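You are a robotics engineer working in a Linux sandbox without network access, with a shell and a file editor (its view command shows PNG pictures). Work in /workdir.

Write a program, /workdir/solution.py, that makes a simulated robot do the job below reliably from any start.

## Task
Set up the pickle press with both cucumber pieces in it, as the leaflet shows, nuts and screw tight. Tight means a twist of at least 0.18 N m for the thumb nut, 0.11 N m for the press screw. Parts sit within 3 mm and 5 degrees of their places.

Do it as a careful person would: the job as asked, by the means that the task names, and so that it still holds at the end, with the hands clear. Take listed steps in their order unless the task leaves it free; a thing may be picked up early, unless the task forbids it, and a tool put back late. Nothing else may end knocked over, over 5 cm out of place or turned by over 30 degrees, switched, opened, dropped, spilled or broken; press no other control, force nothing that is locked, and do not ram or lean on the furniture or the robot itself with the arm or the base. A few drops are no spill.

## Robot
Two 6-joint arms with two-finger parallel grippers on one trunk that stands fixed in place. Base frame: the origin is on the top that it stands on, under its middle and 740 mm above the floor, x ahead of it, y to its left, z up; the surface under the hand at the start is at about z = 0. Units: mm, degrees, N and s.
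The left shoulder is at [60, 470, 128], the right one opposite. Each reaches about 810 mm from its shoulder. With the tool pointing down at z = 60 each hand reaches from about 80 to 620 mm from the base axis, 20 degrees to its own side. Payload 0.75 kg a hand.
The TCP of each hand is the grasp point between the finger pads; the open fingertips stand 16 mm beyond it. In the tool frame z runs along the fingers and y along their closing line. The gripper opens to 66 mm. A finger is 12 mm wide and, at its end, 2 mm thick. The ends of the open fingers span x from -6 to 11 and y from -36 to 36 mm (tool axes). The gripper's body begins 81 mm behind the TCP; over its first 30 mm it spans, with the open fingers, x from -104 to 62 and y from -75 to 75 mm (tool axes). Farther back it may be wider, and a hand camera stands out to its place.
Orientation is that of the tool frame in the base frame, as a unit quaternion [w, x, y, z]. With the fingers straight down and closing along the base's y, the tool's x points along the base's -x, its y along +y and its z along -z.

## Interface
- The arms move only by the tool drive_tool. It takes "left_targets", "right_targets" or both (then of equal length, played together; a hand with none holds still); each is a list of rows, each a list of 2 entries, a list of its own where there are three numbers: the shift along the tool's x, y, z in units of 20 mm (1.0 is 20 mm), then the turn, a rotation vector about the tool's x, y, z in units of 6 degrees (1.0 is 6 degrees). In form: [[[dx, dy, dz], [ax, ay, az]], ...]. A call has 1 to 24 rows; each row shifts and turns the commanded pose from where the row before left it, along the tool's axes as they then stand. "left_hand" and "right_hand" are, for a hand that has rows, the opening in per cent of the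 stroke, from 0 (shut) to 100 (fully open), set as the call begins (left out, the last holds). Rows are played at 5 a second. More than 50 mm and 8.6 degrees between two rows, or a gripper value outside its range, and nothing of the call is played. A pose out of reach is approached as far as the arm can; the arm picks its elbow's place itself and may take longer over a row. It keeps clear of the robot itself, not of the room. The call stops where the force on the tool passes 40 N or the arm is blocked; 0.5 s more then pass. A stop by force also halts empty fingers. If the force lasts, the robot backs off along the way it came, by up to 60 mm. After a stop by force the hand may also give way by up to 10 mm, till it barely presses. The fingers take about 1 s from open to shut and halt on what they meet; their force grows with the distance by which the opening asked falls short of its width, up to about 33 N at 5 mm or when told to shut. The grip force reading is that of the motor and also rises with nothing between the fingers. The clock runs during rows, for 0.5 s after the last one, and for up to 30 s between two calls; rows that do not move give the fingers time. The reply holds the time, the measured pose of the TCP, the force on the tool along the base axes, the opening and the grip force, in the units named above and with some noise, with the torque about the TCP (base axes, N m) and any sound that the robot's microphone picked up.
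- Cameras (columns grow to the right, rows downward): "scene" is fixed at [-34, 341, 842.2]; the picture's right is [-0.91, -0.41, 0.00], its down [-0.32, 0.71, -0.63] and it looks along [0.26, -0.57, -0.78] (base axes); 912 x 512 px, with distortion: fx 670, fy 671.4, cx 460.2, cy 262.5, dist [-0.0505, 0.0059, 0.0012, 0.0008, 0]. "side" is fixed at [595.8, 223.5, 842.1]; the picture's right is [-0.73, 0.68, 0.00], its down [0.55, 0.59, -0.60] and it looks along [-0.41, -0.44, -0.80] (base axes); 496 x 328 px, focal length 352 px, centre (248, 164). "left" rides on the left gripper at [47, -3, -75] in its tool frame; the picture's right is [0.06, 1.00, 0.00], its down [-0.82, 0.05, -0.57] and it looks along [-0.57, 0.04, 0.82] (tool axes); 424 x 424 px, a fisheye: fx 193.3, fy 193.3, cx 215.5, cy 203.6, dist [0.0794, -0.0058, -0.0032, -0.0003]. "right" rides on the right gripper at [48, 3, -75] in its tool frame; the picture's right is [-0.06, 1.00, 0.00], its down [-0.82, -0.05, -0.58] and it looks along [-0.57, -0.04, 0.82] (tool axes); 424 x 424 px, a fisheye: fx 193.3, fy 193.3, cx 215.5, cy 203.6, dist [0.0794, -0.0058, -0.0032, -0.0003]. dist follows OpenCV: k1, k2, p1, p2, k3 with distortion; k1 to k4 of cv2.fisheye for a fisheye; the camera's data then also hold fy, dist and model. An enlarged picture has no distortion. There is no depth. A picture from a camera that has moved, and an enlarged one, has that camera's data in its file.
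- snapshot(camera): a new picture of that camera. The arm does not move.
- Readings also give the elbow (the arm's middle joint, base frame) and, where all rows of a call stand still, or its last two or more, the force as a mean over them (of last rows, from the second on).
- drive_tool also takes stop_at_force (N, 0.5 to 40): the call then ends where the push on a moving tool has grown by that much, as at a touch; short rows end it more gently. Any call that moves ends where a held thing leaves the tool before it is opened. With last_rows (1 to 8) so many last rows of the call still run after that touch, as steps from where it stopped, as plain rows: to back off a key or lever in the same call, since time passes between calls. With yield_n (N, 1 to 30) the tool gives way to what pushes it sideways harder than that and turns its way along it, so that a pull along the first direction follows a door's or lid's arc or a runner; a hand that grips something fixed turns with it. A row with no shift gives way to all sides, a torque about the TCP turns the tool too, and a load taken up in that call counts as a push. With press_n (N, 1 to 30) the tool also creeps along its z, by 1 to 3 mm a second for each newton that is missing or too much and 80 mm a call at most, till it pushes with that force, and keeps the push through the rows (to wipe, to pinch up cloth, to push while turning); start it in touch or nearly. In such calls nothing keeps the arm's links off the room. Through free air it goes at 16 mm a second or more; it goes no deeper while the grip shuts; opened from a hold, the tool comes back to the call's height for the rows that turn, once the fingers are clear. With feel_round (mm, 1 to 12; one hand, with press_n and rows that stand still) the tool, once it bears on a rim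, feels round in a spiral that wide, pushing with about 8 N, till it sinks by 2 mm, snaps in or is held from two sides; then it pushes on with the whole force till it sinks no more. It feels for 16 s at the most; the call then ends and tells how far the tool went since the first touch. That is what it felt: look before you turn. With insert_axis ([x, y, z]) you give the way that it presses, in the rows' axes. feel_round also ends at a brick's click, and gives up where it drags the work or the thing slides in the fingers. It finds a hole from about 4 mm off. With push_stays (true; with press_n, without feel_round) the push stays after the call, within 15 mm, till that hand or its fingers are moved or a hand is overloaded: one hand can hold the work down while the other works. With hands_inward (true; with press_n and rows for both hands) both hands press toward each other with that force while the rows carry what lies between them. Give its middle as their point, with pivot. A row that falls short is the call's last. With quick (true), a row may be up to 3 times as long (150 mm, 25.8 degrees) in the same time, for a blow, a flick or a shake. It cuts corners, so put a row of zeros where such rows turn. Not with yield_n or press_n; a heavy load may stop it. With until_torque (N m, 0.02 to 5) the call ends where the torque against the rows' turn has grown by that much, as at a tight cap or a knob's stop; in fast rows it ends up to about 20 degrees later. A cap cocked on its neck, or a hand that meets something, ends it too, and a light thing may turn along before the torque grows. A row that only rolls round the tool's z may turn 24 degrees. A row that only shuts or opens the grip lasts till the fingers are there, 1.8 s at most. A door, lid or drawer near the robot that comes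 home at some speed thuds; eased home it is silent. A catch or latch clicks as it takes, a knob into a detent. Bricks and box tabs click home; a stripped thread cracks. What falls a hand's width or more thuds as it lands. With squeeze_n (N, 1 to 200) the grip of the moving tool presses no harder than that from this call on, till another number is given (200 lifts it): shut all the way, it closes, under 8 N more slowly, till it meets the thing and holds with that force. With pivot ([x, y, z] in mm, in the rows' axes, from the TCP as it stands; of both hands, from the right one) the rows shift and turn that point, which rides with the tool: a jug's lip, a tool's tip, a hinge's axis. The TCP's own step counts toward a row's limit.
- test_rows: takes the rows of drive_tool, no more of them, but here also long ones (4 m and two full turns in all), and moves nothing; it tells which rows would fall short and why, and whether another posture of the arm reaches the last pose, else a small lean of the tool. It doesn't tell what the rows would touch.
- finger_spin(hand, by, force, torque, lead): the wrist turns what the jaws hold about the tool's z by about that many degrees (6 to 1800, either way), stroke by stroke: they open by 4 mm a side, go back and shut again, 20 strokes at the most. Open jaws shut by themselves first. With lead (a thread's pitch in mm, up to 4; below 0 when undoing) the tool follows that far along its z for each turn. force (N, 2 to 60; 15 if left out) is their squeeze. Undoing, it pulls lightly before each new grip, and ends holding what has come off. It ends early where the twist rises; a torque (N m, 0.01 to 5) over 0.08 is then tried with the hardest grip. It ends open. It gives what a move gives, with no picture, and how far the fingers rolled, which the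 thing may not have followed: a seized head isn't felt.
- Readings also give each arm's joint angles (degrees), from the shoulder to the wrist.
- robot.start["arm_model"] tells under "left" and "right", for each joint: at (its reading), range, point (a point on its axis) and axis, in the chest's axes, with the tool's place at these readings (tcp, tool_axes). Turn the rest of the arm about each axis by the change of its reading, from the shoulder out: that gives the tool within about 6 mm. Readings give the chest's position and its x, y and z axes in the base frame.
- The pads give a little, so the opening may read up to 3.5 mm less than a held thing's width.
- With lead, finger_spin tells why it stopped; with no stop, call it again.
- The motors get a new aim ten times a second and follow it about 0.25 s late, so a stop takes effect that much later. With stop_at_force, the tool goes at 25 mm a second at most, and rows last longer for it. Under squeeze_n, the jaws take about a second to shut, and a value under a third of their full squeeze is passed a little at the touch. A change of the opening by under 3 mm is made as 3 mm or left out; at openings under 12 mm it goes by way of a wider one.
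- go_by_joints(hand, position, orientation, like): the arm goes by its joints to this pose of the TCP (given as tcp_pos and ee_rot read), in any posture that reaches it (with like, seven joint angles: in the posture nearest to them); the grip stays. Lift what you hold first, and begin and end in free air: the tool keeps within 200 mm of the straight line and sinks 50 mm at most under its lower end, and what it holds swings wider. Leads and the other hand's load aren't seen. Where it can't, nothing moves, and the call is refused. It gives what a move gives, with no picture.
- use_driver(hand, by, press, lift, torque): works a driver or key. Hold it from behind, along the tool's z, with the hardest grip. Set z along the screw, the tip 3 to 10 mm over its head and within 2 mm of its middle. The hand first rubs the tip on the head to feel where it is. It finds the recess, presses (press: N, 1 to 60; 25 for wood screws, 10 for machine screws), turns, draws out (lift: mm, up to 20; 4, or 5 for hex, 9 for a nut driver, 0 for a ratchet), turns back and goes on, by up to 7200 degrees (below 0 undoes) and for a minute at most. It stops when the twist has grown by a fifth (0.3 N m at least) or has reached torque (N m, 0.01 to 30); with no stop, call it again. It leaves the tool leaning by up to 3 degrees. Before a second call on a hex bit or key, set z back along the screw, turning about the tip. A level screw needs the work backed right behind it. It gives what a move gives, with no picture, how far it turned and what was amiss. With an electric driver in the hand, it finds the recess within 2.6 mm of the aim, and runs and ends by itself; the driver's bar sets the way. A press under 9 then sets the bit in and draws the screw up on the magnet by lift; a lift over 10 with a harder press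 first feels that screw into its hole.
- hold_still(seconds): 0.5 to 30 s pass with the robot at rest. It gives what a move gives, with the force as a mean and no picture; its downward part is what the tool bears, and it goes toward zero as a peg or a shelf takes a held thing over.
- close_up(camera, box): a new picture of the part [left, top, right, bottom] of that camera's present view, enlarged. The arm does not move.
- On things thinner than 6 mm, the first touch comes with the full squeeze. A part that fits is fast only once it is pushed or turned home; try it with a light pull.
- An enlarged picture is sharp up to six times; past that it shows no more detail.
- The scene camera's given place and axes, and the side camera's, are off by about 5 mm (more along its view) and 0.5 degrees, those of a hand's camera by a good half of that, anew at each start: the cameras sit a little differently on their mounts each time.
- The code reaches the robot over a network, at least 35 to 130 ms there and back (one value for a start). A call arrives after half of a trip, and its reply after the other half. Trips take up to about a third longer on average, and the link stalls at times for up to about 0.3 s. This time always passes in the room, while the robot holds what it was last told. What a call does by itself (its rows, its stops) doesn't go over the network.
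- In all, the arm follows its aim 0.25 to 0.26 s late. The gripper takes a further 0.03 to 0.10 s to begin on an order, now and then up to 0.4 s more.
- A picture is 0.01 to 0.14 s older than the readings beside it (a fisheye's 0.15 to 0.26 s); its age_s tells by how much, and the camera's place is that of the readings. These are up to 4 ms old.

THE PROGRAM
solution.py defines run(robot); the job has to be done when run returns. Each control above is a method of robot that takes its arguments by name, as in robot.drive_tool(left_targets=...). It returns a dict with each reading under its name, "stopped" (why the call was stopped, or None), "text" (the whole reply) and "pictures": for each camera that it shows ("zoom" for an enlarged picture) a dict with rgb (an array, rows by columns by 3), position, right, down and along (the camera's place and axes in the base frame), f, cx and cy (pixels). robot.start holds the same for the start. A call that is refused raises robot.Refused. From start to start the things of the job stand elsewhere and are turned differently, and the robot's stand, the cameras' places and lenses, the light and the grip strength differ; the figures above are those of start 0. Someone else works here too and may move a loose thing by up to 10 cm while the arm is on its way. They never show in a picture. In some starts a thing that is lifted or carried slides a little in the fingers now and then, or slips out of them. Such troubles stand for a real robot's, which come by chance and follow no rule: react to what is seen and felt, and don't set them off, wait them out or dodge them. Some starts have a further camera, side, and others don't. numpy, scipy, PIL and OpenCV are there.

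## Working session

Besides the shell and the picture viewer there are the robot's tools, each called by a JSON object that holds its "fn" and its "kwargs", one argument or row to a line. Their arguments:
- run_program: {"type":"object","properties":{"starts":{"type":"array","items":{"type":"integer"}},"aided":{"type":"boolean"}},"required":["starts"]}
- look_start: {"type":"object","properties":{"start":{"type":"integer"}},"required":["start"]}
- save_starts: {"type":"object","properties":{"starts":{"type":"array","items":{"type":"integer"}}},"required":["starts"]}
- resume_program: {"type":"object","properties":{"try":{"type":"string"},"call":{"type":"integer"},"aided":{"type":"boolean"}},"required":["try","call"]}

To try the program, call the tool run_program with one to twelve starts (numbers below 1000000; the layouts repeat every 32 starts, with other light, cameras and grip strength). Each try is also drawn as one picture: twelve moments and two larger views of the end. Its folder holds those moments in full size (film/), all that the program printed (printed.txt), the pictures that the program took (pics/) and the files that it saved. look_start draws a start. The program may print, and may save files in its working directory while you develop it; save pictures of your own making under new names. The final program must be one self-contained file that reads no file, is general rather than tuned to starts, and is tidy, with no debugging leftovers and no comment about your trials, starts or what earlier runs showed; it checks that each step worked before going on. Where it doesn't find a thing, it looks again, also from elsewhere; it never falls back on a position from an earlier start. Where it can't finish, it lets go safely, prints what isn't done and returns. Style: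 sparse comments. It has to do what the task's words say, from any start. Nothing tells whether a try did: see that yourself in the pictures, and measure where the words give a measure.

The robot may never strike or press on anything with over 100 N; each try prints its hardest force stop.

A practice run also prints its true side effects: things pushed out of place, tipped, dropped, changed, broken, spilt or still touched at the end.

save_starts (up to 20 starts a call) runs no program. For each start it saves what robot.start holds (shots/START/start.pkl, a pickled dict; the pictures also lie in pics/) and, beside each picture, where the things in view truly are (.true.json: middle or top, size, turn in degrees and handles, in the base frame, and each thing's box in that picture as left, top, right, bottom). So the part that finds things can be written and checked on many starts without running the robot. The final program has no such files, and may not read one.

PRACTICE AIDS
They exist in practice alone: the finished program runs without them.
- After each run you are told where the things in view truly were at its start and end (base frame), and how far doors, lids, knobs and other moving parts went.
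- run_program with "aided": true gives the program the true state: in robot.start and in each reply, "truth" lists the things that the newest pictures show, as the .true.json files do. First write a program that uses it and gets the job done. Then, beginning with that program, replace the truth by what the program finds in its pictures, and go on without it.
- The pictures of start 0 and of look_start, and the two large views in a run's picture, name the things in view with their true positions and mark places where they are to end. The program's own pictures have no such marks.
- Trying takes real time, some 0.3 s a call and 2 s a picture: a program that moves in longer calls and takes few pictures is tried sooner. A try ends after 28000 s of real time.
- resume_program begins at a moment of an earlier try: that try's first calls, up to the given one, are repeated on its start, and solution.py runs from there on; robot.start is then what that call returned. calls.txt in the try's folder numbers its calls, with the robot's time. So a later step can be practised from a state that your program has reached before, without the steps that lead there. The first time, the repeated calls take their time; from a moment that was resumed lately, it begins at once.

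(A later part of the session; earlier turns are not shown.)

```bash
cd /workdir && ls && wc -l src/*.py && ls runs | tail -5
```

```text
dev
pics
runs
shots
solution.py
src
start0
  267 src/10_geom.py
  208 src/20_parts.py
  149 src/30_fit.py
  128 src/40_find.py
  306 src/50_arm.py
  120 src/60_survey.py
  176 src/70_plan.py
  322 src/80_handle.py
  104 src/85_thread.py
  154 src/90_steps.py
 1934 total
042_start130
043_start102
043_start108
044_start102
045_start102
```

```bash
cd /workdir && cat src/90_steps.py
```

```text
# ---------------------------------------------------------------- the leaflet's steps

class Job(Turner):
    def one(self, kind):
        return self.room.all(kind)[0]

    def built(self, kind):
        return [t for t in self.placed if t.kind == kind]

    def seat_dish(self):
        dish = self.one("dish")

        def put(arm, grip, place):
            self.build_in(arm, grip, place, 25, SEAT_TOP - SEAT_Z, FAIR * (0.9, 0.9, 1, 1, 1, 0.6), 8)
            self.let_go(arm, grip, 18)
            off = self.check(arm, dish, place)
            return norm(off[:2]) < 2.8 and off[2] < 3 and norm(off[3:]) < 2.5

        self.bring(dish, lambda: halves(self.room.frame.T @ shift(z=SEAT_Z)), put)

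    def lies_flat(self, arm, piece):
        """Looks at a piece that should lie on the floor of the dish, and tells whether it does."""
        dish = self.one("dish")
        sunk = shift(z=dish.p[2] + DISH_FLOOR + CUCUMBER_R - piece.p[2]) @ piece.T
        self.check(arm, piece, inv(self.room.frame.T) @ sunk, ROLLED)
        x, y, z = apply(inv(dish.T), piece.p)
        return abs(x) < 20 and abs(y) < 30 and z < DISH_FLOOR + CUCUMBER_R + 5

    def make_room(self, piece):
        """Closed fingers roll a piece from the middle of the dish to its wall, or they would dig into it with the next."""
        dish = self.one("dish")
        for _ in range(4):
            x, y, _ = apply(inv(dish.T), piece.p)
            side = np.copysign(1, y)
            if abs(y) > 14:
                return
            poses = [(cost, pinch(x, y - 22 * side, DISH_FLOOR + 18, flip, lean)) for flip in (0, 180) for lean, cost in LEANS]
            _, arm, G = min(((cost + awkwardness(arm, dish.T @ G, 0, [piece, dish]), arm, G)
                             for arm in self.arms for cost, G in poses), key=lambda o: o[0])
            self.use(arm)
            arm.travel(arm.within_reach(dish.T @ shift(z=HOVER) @ G), OPEN, still=4)
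            self.follow_frame([arm.look()])
            arm.go(dish.T @ shift(z=38) @ G, opening=0, still=5)
            arm.settle(dish.T @ shift(z=35) @ G, FAIR * 1.6)
            arm.go(dish.T @ G, dish.T @ shift(y=27 * side - y) @ G, pace=6, learn=False)
            arm.lift(HOVER, learn=False)
            piece.T = pose(dish.T[:3, 1] * (22 * side - y)) @ piece.T
            self.lies_flat(arm, piece)
        raise Failed("the first cucumber piece leaves no room for the second")

    def load_cucumbers(self):
        dish, pieces = self.one("dish"), self.room.all("cucumber")

        def goals():
            sides = [-np.copysign(1, apply(inv(dish.T), t.p)[1]) for t in self.built("cucumber")] or [-1, 1]
            return [dish.T @ shift(0, 17 * s, DISH_FLOOR + CUCUMBER_R + 4) @ turn(x=s * roll) @ turn(z=flip) @ turn(y=90)
                    for s in sides for roll in (10, 24, 38) for flip in (0, 180)]

        def put(arm, grip, place):
            piece = arm.held
            self.build_in(arm, grip, place, 62, 46, FAIR * 1.6, 14)
            y = apply(inv(dish.T), piece.p)[1]
            arm.go(pose(dish.T[:3, 1] * (np.copysign(21, y) - y)) @ arm.T, learn=False)
            self.let_go(arm, grip, 5)
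            well = self.lies_flat(arm, piece)
            self.placed = [t for t in self.placed if t not in pieces or self.lies_flat(arm, t)]
            return well

        for piece in pieces * 2:
            if piece not in self.placed:
                for first in self.built("cucumber"):
                    self.make_room(first)
                self.bring(piece, goals, put)
        if len(self.built("cucumber")) < len(pieces):
            raise Failed("the cucumber pieces do not stay in the dish")

    def lay_lid(self):
        dish, lid = self.one("dish"), self.one("lid")
        self.guide = dish

        def put(arm, grip, place):
            self.build_in(arm, grip, place, 35, 17, FAIR, 6, 25)
            arm.settle(shift(*between(lid.T, self.room.frame.T @ place)[:2]) @ arm.T, FINE)
            self.let_go(arm, grip)
            off = self.check(arm, lid, place)
            return norm(off[:2]) < 2.2 and off[2] < 4 and norm(off[3:]) < 5

        self.bring(lid, lambda: halves(dish.T @ shift(z=DISH_FLOOR + 2 * CUCUMBER_R)), put)

    def fit_yoke(self):
        yoke, self.guide = self.one("yoke"), None

        def put(arm, grip, place):
            self.build_in(arm, grip, place, 55, STUD_TOP - SHOULDER_Z, FINE * (1.2, 1.2, 1, 0.7, 0.7, 0.17), 12)
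            self.let_go(arm, grip)
            off = self.check(arm, yoke, place)
            return norm(off[:2]) < 3 and off[2] < 3 and norm(off[3:]) < 3

        self.bring(yoke, lambda: halves(self.room.frame.T @ shift(z=SHOULDER_Z)), put)

    def tighten_nuts(self):
        frame = self.room.frame
        for nut in self.room.all("nut"):
            def goals():
                sides = [-np.copysign(1, apply(inv(frame.T), t.p)[0]) for t in self.built("nut")] or [-1, 1]
                return [frame.T @ flat(POST_X * s, 0, NUT_START, yaw) for s in sides for yaw in range(0, 360, 45)]

            def put(arm, grip, place):
                self.build_in(arm, grip, place, 30, STUD_TOP - NUT_START, FINE * 1.2, 4.5, 20)
                return self.fasten(arm, grip, nut, place)

            self.bring(nut, goals, put)

    def tighten_screw(self):
        screw, yoke = self.one("screw"), self.one("yoke")
        self.guide = yoke

        def put(arm, grip, place):
            self.build_in(arm, grip, place, 20, 4.5, FINE * (1.2, 1.2, 1, 2, 2, 2), 2.5)
            return self.fasten(arm, grip, screw, place)

        self.bring(screw, lambda: [yoke.T @ flat(0, 0, SCREW_START - SHOULDER_Z, yaw) for yaw in range(0, 360, 15)], put)

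    def abandon(self):
        """Puts down what a hand still holds and takes the hands away."""
        for arm in self.arms:
            try:
                if arm.held:
                    self.put_down(arm, arm.grip)
                arm.held = None
                arm.fingers(OPEN)
                arm.go(arm.within_reach(arm.T @ shift(z=-30)), learn=False)
                self.park(arm)
            except (Failed, Retry, self.robot.Refused) as error:
                print(f"The {arm.name} hand could not be taken away: {error}.")


def run(robot):
    job = Job(robot)
    steps = [("find the parts", job.survey), ("seat the dish", job.seat_dish), ("lay in the cucumbers", job.load_cucumbers),
             ("lay on the lid", job.lay_lid), ("fit the yoke", job.fit_yoke), ("tighten the nuts", job.tighten_nuts),
             ("tighten the press screw", job.tighten_screw)]
    for done, (_, step) in enumerate(steps):
        try:
            step()
        except (Failed, robot.Refused) as error:
            print(f"Stopped: {error}. Not done: {', '.join(name for name, _ in steps[done:])}.")
            job.abandon()
            return
    for arm in job.arms:
        job.park(arm)
    print("The pickle press is set up.")
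```

```bash
cd /workdir && cat src/80_handle.py
```

```text
# ---------------------------------------------------------------- picking and placing

IN_HAND = vec(1.5, 0.8, 0.8, 1.0, 1.5, 1.5)
SLID = vec(6, 1.0, 6, 4, 12, 4)
FOLLOW = vec(6, 6, 1.5, 0.3, 0.3, 3)
SEATED, ROLLED, ASKEW = vec(3, 3, 0.5, 0.3, 0.3, 3), vec(8, 8, 3, 4, 4, 8), vec(6, 6, 6, 5, 5, 6)
LEDGES = {"board": 9, "dish": DISH_FLOOR, "lid": 8, "frame": BASE_TOP}
TRIALS = ((0, 0), (0, 0), (1, 1), (-1, -1), (1, -1), (-1, 1))


class Handler(Survey):
    """Takes parts from where they lie to where they belong."""

    def __init__(self, robot):
        super().__init__(robot)
        self.placed, self.guide = [], None

    def other(self, arm):
        return self.arms[self.arms[0] is arm]

    def use(self, arm):
        self.park(self.other(arm))

    def refit(self, views, thing, guesses=None, axes=np.eye(3)):
        """Fits the thing anew from guesses (pose, spread, reach); a later one has to do clearly better to count."""
        best, others = None, self.room.without(thing)
        for T, sigma, reach in guesses or [(thing.T, thing.sigma, 8)]:
            trial = Thing(thing.kind, T, sigma)
            trial.axes = axes
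            fit(views, [trial], np.geomspace(reach, 1.1, 2 + int(np.log2(reach))), others)
            if trial.support > 0.45 and trial.seen > (1.15 * best.seen if best else 11):
                best = trial
                if best.support > 0.85 and best.seen > 25:
                    break
        if best:
            thing.T, thing.support, thing.seen = best.T, best.support, best.seen
        return bool(best)

    def spot(self, thing, views, area):
        """Looks for a loose part in these views; a small one may also lie on top of something else."""
        others = self.room.without(thing)
        bases = [t for t in others if t.kind in LEDGES and thing.kind in ("cucumber", "nut", "screw")]
        for base in [None] + bases:
            floor = base.p[2] + LEDGES[base.kind] if base else 0
            for found in find(thing.kind, views, others, around(base.p, 125) if base else area, floor, fallen=True):
                middle = apply(found.T, found.skin()).mean(0)
                borne = not base or base.distance(vec(*middle[:2], floor)) < 2
                if found.support > 0.5 and borne and all(t.distance(middle) > 3 for t in others):
                    thing.T, thing.sigma = found.T, found.sigma
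                    return True
        return False

    def search(self, thing, arm):
        """Looks for a part that has gone: near its last place first, then all over the table."""
        for yaw in (0, 70, -70):
            T = arm.vantage(thing.p * (1, 1, 0), 240, yaw)
            if T is not None:
                arm.travel(T, OPEN, still=4)
                if self.spot(thing, [arm.look()], around(thing.p, 200)):
                    return
        for lookouts, seeker in itertools.product((LOOKOUTS, MORE_LOOKOUTS), (arm, self.other(arm))):
            self.use(seeker)
            if self.spot(thing, self.look_round(seeker, lookouts), TABLE):
                return
        raise Failed(f"the {thing.kind} was not found")

    def refresh(self, view, but):
        """Follows the loose things in a view that may have been moved."""
        for thing in self.room.without(self.room.frame, *self.placed, *but):
            if view.shows(view.project(apply(thing.T, thing.skin()))).mean() > 0.7 and apart(view.T, thing.T) < 260:
                trial = Thing(thing.kind, thing.T, thing.sigma)
                fit([view], [trial], (4, 2), self.room.without(thing))
                if trial.support < 0.35:
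                    self.spot(thing, [view], around(thing.p, 140))

    def close_look(self, arm, thing):
        wide = arm.look()
        return [wide, arm.magnify(wide, apply(thing.T, thing.skin()))]

    def approach(self, arm, thing, G):
        """Looks at a part from just short of the hand's pose on it, and returns that pose."""
        self.use(arm)
        planned = thing.T
        arm.travel(arm.within_reach(thing.T @ G @ shift(z=-HOVER)), OPEN, still=4)
        views = self.close_look(arm, thing)
        if not self.refit(views, thing):
            if not self.spot(thing, views[:1], around(thing.p, 150)):
                self.search(thing, arm)
            raise Retry
        self.refresh(views[0], [thing])
        if thing.kind == "nut":
            thing.T = right_way(views[1], thing)
        if apart(planned, thing.T) > 6 or angle(planned[:3, 2], thing.T[:3, 2]) > 45:
            raise Retry
        return thing.T @ G

    def drag(self, thing):
        """Where no grip has room, the fingertips bear on the part and draw it into the open."""
        arm, G, way = dragging(self.arms, self.room, thing)
        T = self.approach(arm, thing, G)
        arm.go(shift(z=12) @ T, opening=20)
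        arm.go(shift(z=-12) @ T, way @ shift(z=-12) @ T, pace=8, learn=False)
        arm.lift(HOVER, learn=False)
        thing.T = way @ thing.T

    def pick(self, arm, thing, grip):
        T = self.approach(arm, thing, grip.G)
        if awkwardness(arm, T, grip.opening, [thing]) == np.inf:
            raise Retry
        above = arm.within_reach(T @ shift(z=-min(HOVER, apply(thing.T, thing.skin())[:, 2].max() - T[2, 3] + 22)))
        arm.go(above, opening=grip.opening)
        arm.settle(above, vec(1.5, 1.5, 6, 2, 2, 2), 3)
        free = arm.go(T, pace=15) and norm(between(arm.T, T)[:3]) < 9
        if not (free and (arm.settle(T, vec(1.4, 1.4, 2, 2, 2, 2), 2) or arm.sink(T))):
            arm.failures.append(T)
            arm.go(arm.within_reach(T @ shift(z=-HOVER)), learn=False)
            raise Retry
        arm.fingers(0, squeeze_n=200)
        if not self.holds(arm, grip):
            arm.failures.append(T)
            self.let_go(arm, grip)
            raise Retry
        inside = inv(arm.T) @ thing.T
        inside[1, 3] -= apply(inside, grip.G[:3, 3])[1]
        arm.held, arm.grip, arm.grasp = thing, grip, inv(inside)
        if thing in self.placed:
            self.placed.remove(thing)

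    @staticmethod
    def holds(arm, grip):
        return grip.width - 8 < arm.width < grip.width + 5

    def let_go(self, arm, grip, room=12.0):
        """Opens the fingers and draws them off the part."""
        arm.held = None
        arm.fingers(max(grip.width, arm.width) + room)
        arm.go(arm.within_reach(arm.T @ shift(z=-HOVER)), pace=25, learn=False)

    def lose(self, arm, grip):
        thing = arm.held
        arm.held = None
        arm.fingers(OPEN)
        self.search(thing, arm)
        raise Retry

    def measure_grasp(self, arm, views, firm=True):
        """Takes from the views how the part sits in the fingers, where it may have slid or pivoted."""
        thing = arm.held
        pivoted = [(arm.T @ shift(z=4) @ turn(y=by) @ shift(z=-4) @ inv(arm.grasp), SLID, 10) for by in (0, -12, 12, -24, 24)]
        seen = self.refit(views, thing, [(thing.T, IN_HAND, 3)] * firm + pivoted, arm.T[:3, :3])
        arm.grasp = inv(thing.T) @ arm.T
        return seen

    def inspect(self, arm, grip):
        """Makes sure of the part in the fingers; returns the wide and the enlarged view."""
        views = self.close_look(arm, arm.held)
        if not self.measure_grasp(arm, views) and grip.width < 8:
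            self.lose(arm, grip)
        return views

    def witness(self, arm, own):
        """A hand cannot see a held part lean toward its camera, so the other hand looks from the side."""
        other = self.other(arm)
        self.room.hands = [Thing("hand", arm.T, solids=HULL)]
        T = other.vantage(self.guide.p + (0, 0, 35), 130, slant=45, offset=-25)
        if T is not None:
            other.travel(T, OPEN, still=4)
            self.side_look(other, arm, own)
            self.park(other)
            arm.read(other.reply)
        self.room.hands = []

    def side_look(self, other, arm, own):
        thing, guide = arm.held, self.guide
        arm.read(other.reply)
        own.q = arm.q
        own.place()
        wide = other.look()
        close = other.magnify(wide, np.vstack([apply(thing.T, thing.skin()), guide.p]))
        for view in (wide, close):
            view.mask |= view.hand_mask(arm.T, arm.width)
        seen = Thing(guide.kind, guide.T, FOLLOW)
        fit([wide, close], [seen], (10, 6, 3, 1.5, 1.1), self.room.without(guide))
        if seen.support > 0.45:
            close.lay_onto(guide, seen.T)
            self.measure_grasp(arm, [own, close], firm=False)

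    def carry(self, arm, grip, goal, height, aside=0.0):
        """Takes the held part to this height over a goal, aside so as not to hide it."""
        arm.lift(12, pace=15, learn=False, still=1)
        if self.holds(arm, grip):
            arm.travel(arm.leaning(shift(z=height) @ goal @ arm.grasp @ shift(-aside)), still=4)
        if not self.holds(arm, grip):
            self.lose(arm, grip)

    def lower(self, arm, goal, entry, tolerance):
        """Lets the part down to its goal, lined up where it enters, this much higher; gives the height that is left."""
        T, thing = goal @ arm.grasp, arm.held
        tip = apply(inv(arm.grasp), (0, 0, SCREW_TIP * (thing.kind == "screw")))
        over = shift(z=max(entry + 5, thing.p[2] - goal[2, 3])) @ T
        arm.go(*[over] * bool(apart(over, arm.T) > 5), shift(z=entry + 5) @ T, pace=15)
        arm.settle(shift(z=entry + 4) @ T, tolerance, tip=tip)
        if arm.sink(shift(z=max(entry - 6, -1.5)) @ T, tip, 3) and entry > 8:
            if entry > 12:
                arm.go(shift(z=-1) @ T, pace=6, learn=False)
            arm.sink(shift(z=-1) @ T, tip, 3)
        return thing.p[2] - goal[2, 3]

    def move_frame(self, change):
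        for thing in [self.room.frame] + self.placed:
            thing.T = change @ thing.T

    def follow(self, views, mark, guess, support, seen=0):
        """Refits a part of the press; where it fits well, all that is built goes along."""
        before = mark.T
        sure = self.refit(views, mark, [(guess, FOLLOW, 6)]) and mark.support > support and mark.seen > seen
        change, mark.T = mark.T @ inv(before), before
        if sure:
            self.move_frame(change)
        return sure

    def follow_frame(self, views):
        """Takes the frame, and a guide on it, as this hand sees them; tells whether the frame is where it was."""
        sure = self.follow(views, self.room.frame, self.room.frame.T, 0.68, 20)
        if self.guide:
            self.follow(views, self.guide, self.guide.T, 0.45)
        return sure

    def find_frame(self, arm):
        """Looks for the frame from above, with a free hand."""
        frame, arm = self.room.frame, self.other(arm) if arm.held else arm
        self.use(arm)
        for yaw, sway in ((0, 0), (65, 16), (-65, -16), (-20, 20), (20, -20)):
            T = arm.vantage(frame.p, 280, yaw, sway)
            if T is not None:
                arm.travel(T, OPEN, still=4)
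                view = arm.look()
                if self.follow([view], frame, scan(view, frame, self.room.without(frame), 120, 4, range(-48, 49, 4)), 0.68, 90):
                    return
        raise Failed("the press frame was not found again")

    def hover(self, arm, grip, place, height, aside):
        """Holds the part over its place on the frame, and measures both."""
        frame, thing = self.room.frame, arm.held
        for again in (False, True):
            self.carry(arm, grip, frame.T @ place, height, aside)
            wide, close = self.inspect(arm, grip)
            if self.follow_frame([wide] + ([arm.magnify(wide, apply(frame.T @ place, thing.skin()))] if aside else [])) or again:
                break
            self.find_frame(arm)
            self.use(arm)
        if thing.kind == "screw":
            self.witness(arm, close)

    def build_in(self, arm, grip, place, height, entry, tolerance, near=3.0, aside=0.0):
        """Takes the held part down to its place on the frame, lifting it to look anew where it catches."""
        thing, planned = arm.held, self.room.frame.T @ place @ grip.G
        for ahead, across in TRIALS:
            self.hover(arm, grip, place, height, aside)
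            goal = self.room.frame.T @ place
            changed = (np.abs(between(planned, goal @ arm.grasp)) > (12, 12, 12, 5, 5, 8)).any()
            if changed and awkwardness(arm, goal @ arm.grasp, arm.width, self.room.all(thing.kind)) == np.inf:
                break
            offset = apply(turn(z=heading(-arm.T[:3, 0])), (ahead, across, 0))
            left = self.lower(arm, pose(offset) @ goal, entry, tolerance)
            if not self.holds(arm, grip):
                self.lose(arm, grip)
            if left < near:
                return
        self.put_down(arm, grip)
        raise Retry

    def check(self, arm, thing, place, sigma=SEATED):
        """Looks at a part that has been set down, and tells how far off its place on the frame it lies."""
        arm.go(arm.within_reach(shift(z=20) @ arm.T), opening=OPEN, still=4)
        views = self.close_look(arm, thing)
        if not self.follow_frame(views[:1]):
            self.find_frame(arm)
        goal = self.room.frame.T @ place
        if not self.refit(views, thing, [(goal, sigma, 8), (thing.T, ASKEW, 12)]):
            self.search(thing, arm)
        return between(goal, thing.T)

    def set_aside(self, arm, grip, goal):
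        thing = arm.held
        self.carry(arm, grip, goal, 25)
        self.refresh(arm.look(), [thing])
        self.lower(arm, goal, 2, ROUGH)
        self.let_go(arm, grip)
        thing.T = goal

    def put_down(self, arm, grip):
        """Sets the held part on a free spot of the table."""
        thing, spots = arm.held, []
        for cost, spot in free_spots(self.room, thing):
            cost += awkwardness(arm, spot @ arm.grasp, grip.opening, [thing])
            spots += [(cost, spot)] * int(cost < np.inf)
            if len(spots) > 30:
                break
        if not spots:
            raise Failed(f"there is no room to put the {thing.kind} down")
        self.set_aside(arm, grip, min(spots, key=lambda s: s[0])[1])

    def bring(self, thing, goals, put):
        """Moves the thing until put, which sets it down and checks it, is content."""
        for _ in range(16):
            try:
                move = plan(self.arms, self.room, thing, goals())
                if move.cost == np.inf:
                    self.drag(thing)
                    continue
                self.pick(move.arm, thing, move.grip)
                if not move.final:
                    self.set_aside(move.arm, move.grip, move.goal)
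                elif put(move.arm, move.grip, inv(self.room.frame.T) @ move.goal):
                    self.placed.append(thing)
                    return
            except Retry:
                continue
        raise Failed(f"the {thing.kind} could not be put in its place")
```

```bash
cd /workdir && cat src/85_thread.py src/60_survey.py
```

```text
# ---------------------------------------------------------------- turning threads

SWEEP, ROLL_STIFFNESS, TIGHT = 162.0, 0.19, 0.32
PAD = vec(1.5, 0, 11)  # off the tool's axis, toward the pads' middle, or they squeeze a round part out
ON_THREAD = vec(3, 3, 1.5, 0.3, 0.3, 0.1)

# The pads' height when the part is home and its growth with the part's, the fingers' opening,
# the part's width over its flats, its pitch, its height when home, and how the arm bears down to keep the frame put.
Thread = namedtuple("Thread", "level rise opening width pitch home press")
THREADS = {"nut": Thread(NUT_END + 10.5, 0.6, 44, 25.9, 1.25, NUT_END, 0.7),
           "screw": Thread(SCREW_END, 0.9, 58, 39.4, 4.0, SCREW_END, 1.8)}


class Turner(Handler):
    """Runs a nut or screw down its thread, stroke by stroke."""

    def height(self, thing):
        """How far the part has still to go down."""
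        return thing.p[2] - self.room.frame.p[2] - THREADS[thing.kind].home

    def axle(self, arm, thing, roll):
        """The hand's pose on the part, as upright as the arm can reach."""
        thread = THREADS[thing.kind]
        middle = vec(*thing.p[:2], self.room.frame.p[2] + thread.level + thread.rise * self.height(thing))
        for lean in range(0, 16, 2):
            T = flat(*middle, heading(middle - arm.shoulder)) @ turn(y=-lean) @ DOWN @ shift(z=-PAD[2])
            if arm.reaches(shift(z=4) @ T, 2):
                break
        return T @ turn(z=roll - arm.rig.solve(T)[5]) @ shift(-PAD[0])

    @staticmethod
    def seated(arm, thing):
        return -0.9 < arm.width - THREADS[thing.kind].width < 6

    def sight(self, arm, thing):
        """Finds the part on its thread; where it has moved, the frame has gone with it."""
        view, before = arm.look(), flat(*thing.p, 0)
        scanned = scan(view, Thing(thing.kind, before), (), 18, 1.5)
        seen = self.refit([view], thing, [(before, ON_THREAD, 4), (scanned, ON_THREAD, 3)])
        self.move_frame(shift(*(thing.p - before[:3, 3])[:2]))
        return seen

    def regrip(self, arm, thing, roll, squeeze):
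        """Opens, rolls the hand back, looks where the part is and takes it again."""
        opening, loose = THREADS[thing.kind].opening, vec(4, 4, 3.5, 4, 4, 9)
        if not arm.aim_known or (np.abs(arm.miss(self.axle(arm, thing, arm.q[5]), PAD)[0]) > loose).any():
            arm.fingers(opening)
            arm.regain_aim()
            arm.settle(self.axle(arm, thing, arm.q[5]), loose, 3, PAD)
        arm.drive(arm.resting_rows() + [STILL] + arm.rolling_rows(roll - arm.aim[5]) + [STILL], opening)
        if not self.sight(arm, thing):
            return False
        arm.settle(self.axle(arm, thing, arm.q[5]), vec(1.5, 1.5, 2.5, 2, 2, 9), 4, PAD)
        arm.drive(arm.resting_rows() + [STILL] * 3, 0, squeeze_n=squeeze)
        return arm.drive(arm.resting_rows(THREADS[thing.kind].press) + [STILL]) and self.seated(arm, thing)

    def stroke(self, arm, thing):
        """One sweep of the wrist, slower near the end of the thread; tells whether it met resistance."""
        begin, pitch = arm.q[5], THREADS[thing.kind].pitch
        free = arm.drive(arm.rolling_rows(SWEEP - arm.aim[5], 14 if self.height(thing) < pitch + 1 else 23.5), until_torque=0.12)
        thing.T = shift(z=pitch * (begin - arm.q[5]) / 360) @ thing.T
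        return not free and self.seated(arm, thing)

    def tighten(self, arm, thing):
        """Turns on by small steps until the wrist feels the twist; tells whether it did."""
        felt, slack = 0.0, arm.aim[5] - arm.q[5]
        while arm.aim[5] < 60 and arm.drive(arm.rolling_rows((1.5 * TIGHT - felt) / ROLL_STIFFNESS)) and self.seated(arm, thing):
            felt = max(0, arm.twist + ROLL_STIFFNESS * (arm.aim[5] - arm.q[5] - slack)) / 2
            if felt > TIGHT:
                return True
        return False

    def straddle(self, arm, thing):
        """Brings the open fingers down beside a part that sits on its thread."""
        self.use(arm)
        arm.travel(arm.within_reach(self.axle(arm, thing, -SWEEP) @ shift(z=-HOVER)), OPEN, still=4)
        return self.sight(arm, thing) and arm.go(self.axle(arm, thing, -SWEEP), pace=15)

    def screw_down(self, arm, thing):
        """Turns the part until it is tight; tells whether it came to that."""
        for count in range(12 * self.straddle(arm, thing)):
            if not any(self.regrip(arm, thing, -SWEEP, 12) for _ in range(2)):
                break
            if self.stroke(arm, thing) or count > 8:
                if any(self.regrip(arm, thing, 0, 200) for _ in range(2)) and self.tighten(arm, thing):
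                    return True
        return False

    def fasten(self, arm, grip, thing, place):
        """Lets go of a part at the start of its thread and runs it home; tells whether it stayed on the thread."""
        tight = False
        for tries in itertools.count():
            self.let_go(arm, grip, 18)
            place = shift(z=thing.p[2] - (self.room.frame.T @ place)[2, 3]) @ place
            if norm(self.check(arm, thing, place, ON_THREAD)[:2]) > 6 or self.height(thing) < -6:
                return False
            if tight and self.height(thing) < 4:
                return True
            if tries == 6:
                raise Failed(f"the {thing.kind} does not get tight")
            arm = min(self.arms, key=lambda a: norm(a.shoulder - thing.p))
            tight = self.screw_down(arm, thing)


# ---------------------------------------------------------------- getting to know the table

WANTED = (("cucumber", 2), ("board", 1), ("screw", 1), ("yoke", 1), ("lid", 1), ("stand", 1), ("nut", 2), ("dish", 1),
          ("cartridge", 1))
BYSTANDERS = ("board", "stand", "cartridge")
SLACK = vec(0.15, 0.15, 0.15, 0.06, 0.06, 0.06)
# Places to look at (x, y toward the arm's own side, the hand's turn) so that the whole table is seen.
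LOOKOUTS = ((370, 430, 50), (310, 300, -30), (180, 290, 0), (150, 140, -30), (330, 130, 20))
MORE_LOOKOUTS = ((260, 420, -40), (470, 330, 0), (480, 170, -40), (430, 40, 30), (270, 30, -40), (260, 190, 60), (90, 220, 40))


class Survey:
    """Finds the parts, and with them how each arm and camera truly lies."""

    def __init__(self, robot):
        self.robot, self.room = robot, Room()
        self.arms = [Arm(robot, name, self.room) for name in ("right", "left")]
        self.views = []

    @staticmethod
    def look_round(arm, lookouts):
        views = []
        for x, y, yaw in lookouts:
            T = arm.vantage(vec(x, y * arm.side, 0), 270, -yaw * arm.side)
            if T is not None:
                arm.travel(T, OPEN, still=4)
                views.append(arm.look())
        return views

    @staticmethod
    def park(arm):
        T = shift(300, 390 * arm.side, 290) @ DOWN
        if norm(between(arm.T, T)[:3]) > 40:
            arm.travel(arm.rolled(T) if arm.held else T, None if arm.held else OPEN)

    @staticmethod
    def locate_camera(arm, views):
        """Takes the camera's place on the hand from where the open fingers show."""
        rig, shifts = arm.rig, []
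        for view in views:
            fingers = Fingers(view)
            fit([view], [fingers], (10, 6, 3, 1.5, 1))
            shifts += [(inv(view.tool) @ fingers.T)[:3, 3]] * (fingers.support > 0.75)
        if not shifts:
            raise Failed(f"the {arm.name} hand's camera does not show the fingers")
        rig.x[8:11] -= np.median(shifts, 0)
        rig.mean[8:11], rig.sigma[8:11] = rig.x[8:11], 0.2
        for view in views:
            view.place()
            view.mask = view.hand_mask(view.tool, view.width)

    def sight_frame(self, view):
        area = around(self.room.frame.p, 220) if self.room.frame else TABLE
        for score, x, y, yaw in candidates("frame", [view], (), area, 0, 2):
            frame = Thing("frame", flat(x, y, 0, yaw), vec(30, 30, 20, 5, 5, 20))
            fit([view], [frame], (20, 12, 6, 3, 2))
            if score > 0.5 and frame.support > 0.8 and frame.seen > 110:
                return frame
        return None

    def add_frame_view(self, view):
        """Lays the view onto the frame, then lets the arm's figures take up the difference."""
        seen, room = self.sight_frame(view), self.room
        if seen is None:
            return False
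        if room.frame is None:
            room.frame = Thing("frame", flat(*seen.p[:2], 0, heading(seen.T[:3, 0])))
            room.parts.append(room.frame)
        view.lay_onto(room.frame, nearest(halves(seen.T), room.frame.T))
        self.views.append(view)
        fit(self.views, [room.frame], (3, 2), slack=SLACK, calibrate=True)
        return True

    def calibrate(self, arm):
        spare = self.look_round(arm, LOOKOUTS)
        self.locate_camera(arm, spare)
        if not (self.room.frame or any(map(self.add_frame_view, spare))):
            raise Failed("the press frame was not found")
        good = 0
        for yaw, sway, distance in ((0, 0, 250), (65, 16, 230), (-65, -16, 230), (-20, 20, 210), (20, -20, 270),
                                    (90, 0, 260), (-90, 0, 260), (0, 0, 300)):
            T = arm.vantage(self.room.frame.p, distance, yaw, sway)
            if T is not None and good < 5 and T[2, 3] > 170:
                arm.travel(T, still=4)
                good += self.add_frame_view(arm.look())
        if good < 3:
            raise Failed(f"the {arm.name} hand's camera did not get a clear view of the frame")
        self.park(arm)
        return [v for v in spare if v not in self.views]

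    def identify(self):
        """Adds the things that the views show; returns the kinds that the job needs and still lacks."""
        room = self.room
        for kind, count in WANTED:
            for _ in range(count - len(room.all(kind))):
                room.parts += find(kind, self.views, room.parts, count=3)[:1]
        return [kind for kind, count in WANTED if len(room.all(kind)) < count and kind not in BYSTANDERS]

    def survey(self):
        for arm in self.arms:
            self.park(arm)
        spare = [view for arm in self.arms for view in self.calibrate(arm)]
        for view in spare:
            view.place()
        self.views += spare
        room, lacking = self.room, self.identify()
        for arm in self.arms:
            if lacking:
                self.views += self.look_round(arm, MORE_LOOKOUTS)
                self.park(arm)
                lacking = self.identify()
        if lacking:
            raise Failed(f"the {lacking[0]} was not found")
        marks = [t for t in room.parts if t.kind in ("frame", "dish", "lid", "yoke", "stand", "cucumber") and t.support > 0.5]
        fit(self.views, marks, (6, 3, 2, 1.5), room.parts, SLACK, calibrate=True)
        for thing in room.without(*marks):
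            fit(best_views(self.views, thing, 4), [thing], (6, 3, 2), room.parts)
        self.views = []
```

```bash
cd /workdir && python3 dev/build.py && wc -l solution.py && cat dev/hooks.py && cat dev/build.py
```

```text
1938 lines
1938 solution.py
# development only: logging, recording, checkpoints
import pickle, sys, time, traceback, copyreg, types
np.set_printoptions(precision=2,suppress=True,linewidth=200)
_log=open('log.txt','w'); _T=[0.0]; _TR=[]
def log(*a): print(f'[{_T[0]:6.1f}]',*a,file=_log,flush=True)
class Tape:
    def __init__(s,robot): s.r=robot; s.start=robot.start; s.Refused=robot.Refused; s.n=0; s.f=open('tape.pkl','wb'); s.put('start',{},robot.start)
    def put(s,name,k,r):
        r=dict(r); r['pictures']={c:dict(p,rgb=cv2.imencode('.png',np.asarray(p['rgb']))[1]) for c,p in (r.get('pictures') or {}).items()}
        pickle.dump((name,k,r),s.f); s.f.flush()
    def __getattr__(s,name):
        if name.startswith('__'): raise AttributeError(name)
        def call(**k):
            try: r=getattr(s.r,name)(**k)
            except s.Refused as e: log('REFUSED',name,e); s.put(name,k,dict(refused=str(e))); raise
            s.n+=1; _T[0]=r.get('time',_T[0]) or _T[0]; s.put(name,k,r)
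            if r.get('truth'): _TR[:]=r['truth'] if isinstance(r['truth'],list) else r['truth']['things']
            if r.get('stopped'): log('STOPPED',name,r['stopped'])
            odd=[l for l in r['text'].splitlines() if not l.startswith(('left_','right_','chest','time','hardest press','stops so far','stopped in','left joints allow','right joints allow'))]
            if odd and name not in('snapshot','close_up'): log('  >',name,s.n,'|',' / '.join(odd))
            return r
        return call
_fr=open('friction.txt','w')
_play=Arm.play
def play(s,legs,*a,**k):
    q0=s.q; r=_play(s,legs,*a,**k)
    print(s.name,int(k.get('learn',True) and r and s.aim_known),int(bool(s.held)),*np.r_[q0,legs[-1][-1],s.aim,s.q,s.way,s.force].round(3),file=_fr,flush=True)
    return r
Arm.play=play
_settle=Arm.settle
def settle(s,T,tol,*a,**k):
    tip=k.get('tip',vec(0,0,16)); e=s.miss(T,tip)[0]; n=s.robot.n; r=_settle(s,T,tol,*a,**k)
    if s.robot.n>n: log('  settle',e[:3],'->',s.miss(T,tip)[0],s.robot.n-n,r)
    return r
Arm.settle=settle
def wrap(cls,name,say):
    f=getattr(cls,name) if cls else globals()[name]
    def g(*a,**k):
        try: r=f(*a,**k)
        except Exception as e: log('!!',name,type(e).__name__,e,traceback.extract_tb(e.__traceback__)[-1].lineno); raise
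        m=say(r,*a,**k)
        if m is not None: log(m)
        return r
    if cls: setattr(cls,name,staticmethod(g) if isinstance(cls.__dict__.get(name),staticmethod) else g)
    else: globals()[name]=g
def _p(t): return f"{t.kind} {t.p} h{heading(t.T[:3,2 if t.kind in('cucumber','screw') else 0]):.1f} t{tilt(t.T):.1f} s{t.support:.2f}/{t.seen}"+_tr(t)
def _tr(t):
    c=[x for x in _TR if t.kind in x['name'] and (t.kind!='screw' or 'stand' not in x['name'])]
    if not c: return ''
    x=min(c,key=lambda x:norm(x['centre']-t.p)); return f" TRUE {x['centre']} {x.get('yaw')} {x.get('tilt','')}"
wrap(None,'plan',lambda m,arms,room,t,*a:f'PLAN {t.kind} {t.p} {m.arm.name} final={m.final} cost {m.cost:.1f} lean {180-tilt(t.T@m.grip.G):.0f} G {m.grip.G[:3,3]} goal {m.goal[:3,3]} tilt {tilt(t.T):.0f}>{tilt(m.goal):.0f}' if m.arm else 'PLAN none')
wrap(Handler,'drag',lambda r,s,t:f'  DRAG #{s.robot.n} {_p(t)}')
wrap(Handler,'refit',lambda r,s,v,t,*a,**k:f'  refit #{s.robot.n} {r} {_p(t)}')
wrap(Handler,'spot',lambda r,s,t,*a:f'  spot #{s.robot.n} {r} {_p(t)}')
wrap(Handler,'pick',lambda r,s,arm,t,g:f'  picked #{s.robot.n} w {arm.width} off {between(inv(g.G),inv(arm.grasp))}')
wrap(Handler,'inspect',lambda r,s,arm,g:f'  inspect #{s.robot.n} w {arm.width} off {between(inv(g.G),inv(arm.grasp))} {_p(arm.held)}')
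wrap(Handler,'lower',lambda r,s,arm,goal,*a,**k:f'  lower #{s.robot.n} {between(goal,arm.held.T)} F {arm.force}')
wrap(Handler,'check',lambda r,s,*a,**k:f'  check #{s.robot.n} {r}')
def checkpoint(job,name):
    pickle.dump({a.name:a.rig.x for a in job.arms},open('rigs.pkl','wb'))
    parts=job.room.parts; job.arms[0].drive([STILL])
    st=dict(parts=[dict(vars(t)) for t in parts],placed=[parts.index(t) for t in job.placed],n=job.robot.n,
        arms=[{k:(dict(vars(v)) if k=='rig' else parts.index(v) if k=='held' and v else v) for k,v in vars(a).items() if k not in('robot','room','grip')} for a in job.arms])
    pickle.dump(st,open(f'ck_{name}.pkl','wb')); log('== checkpoint',name,'call',job.robot.n)
def restore(robot,path):
    st=pickle.load(open(path,'rb')); _T[0]=robot.start['time']; new=lambda c,d:(lambda o:(vars(o).update(d),o)[1])(c.__new__(c))
    job=Job.__new__(Job); job.robot=robot; job.room=room=Room(); job.views=[]; job.guide=None; room.parts=[new(Thing,dict(d,solids=SOLIDS[d['kind']])) for d in st['parts']]; room.frame=room.all('frame')[0]
    job.placed=[room.parts[i] for i in st['placed']]; job.arms=[]; robot.n=st['n']
    for d in st['arms']:
        a=new(Arm,dict(d,failures=[])); a.rig=new(Rig,d['rig']); a.robot=robot; a.room=room; job.arms.append(a)
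        if a.held is not None: a.held=room.parts[a.held]
    pickle.dump({a.name:a.rig.x for a in job.arms},open('rigs.pkl','wb')); open('base.txt','w').write(f'{DEV[1]} {robot.n}')
    return job
wrap(Arm,'sink',lambda r,s,T,tip=vec(0,0,16),*a:f'  sink {r} {s.miss(T,tip)[0][:3]} F {s.force}')
wrap(Handler,'witness',lambda r,s,arm,v:f'  witness #{s.robot.n} off {between(inv(arm.grip.G),inv(arm.grasp))} {_p(arm.held)}')
wrap(Turner,'tighten',lambda r,s,arm,t:f'  TIGHTEN #{arm.robot.n} {r} q5 {arm.q[5]:.0f} M {arm.twist} lag {arm.aim[5]-arm.q[5]:.2f} w {arm.width}')
wrap(Turner,'stroke',lambda r,s,arm,t:f'  stroke {r} {arm.T[:3,3]} q5 {arm.q[5]:.0f} M {arm.twist} w {arm.width} F {arm.force}')
wrap(Handler,'find_frame',lambda r,s,arm:f'  FIND_FRAME #{s.robot.n} {_p(s.room.frame)}')
exec(compile(open('/workdir/dev/trial.py').read(),'trial','exec'))
import glob,sys
s=''.join(open(f).read() for f in sorted(glob.glob('/workdir/src/*.py')))
if len(sys.argv)<2 or sys.argv[1]!='final':
    s+='\n\nDEV = %r\nexec(compile(open("/workdir/dev/hooks.py").read(), "hooks", "exec"))\n'%(sys.argv[1:],)
compile(s,'solution.py','exec'); open('/workdir/solution.py','w').write(s); print(len(s.splitlines()),'lines')
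```

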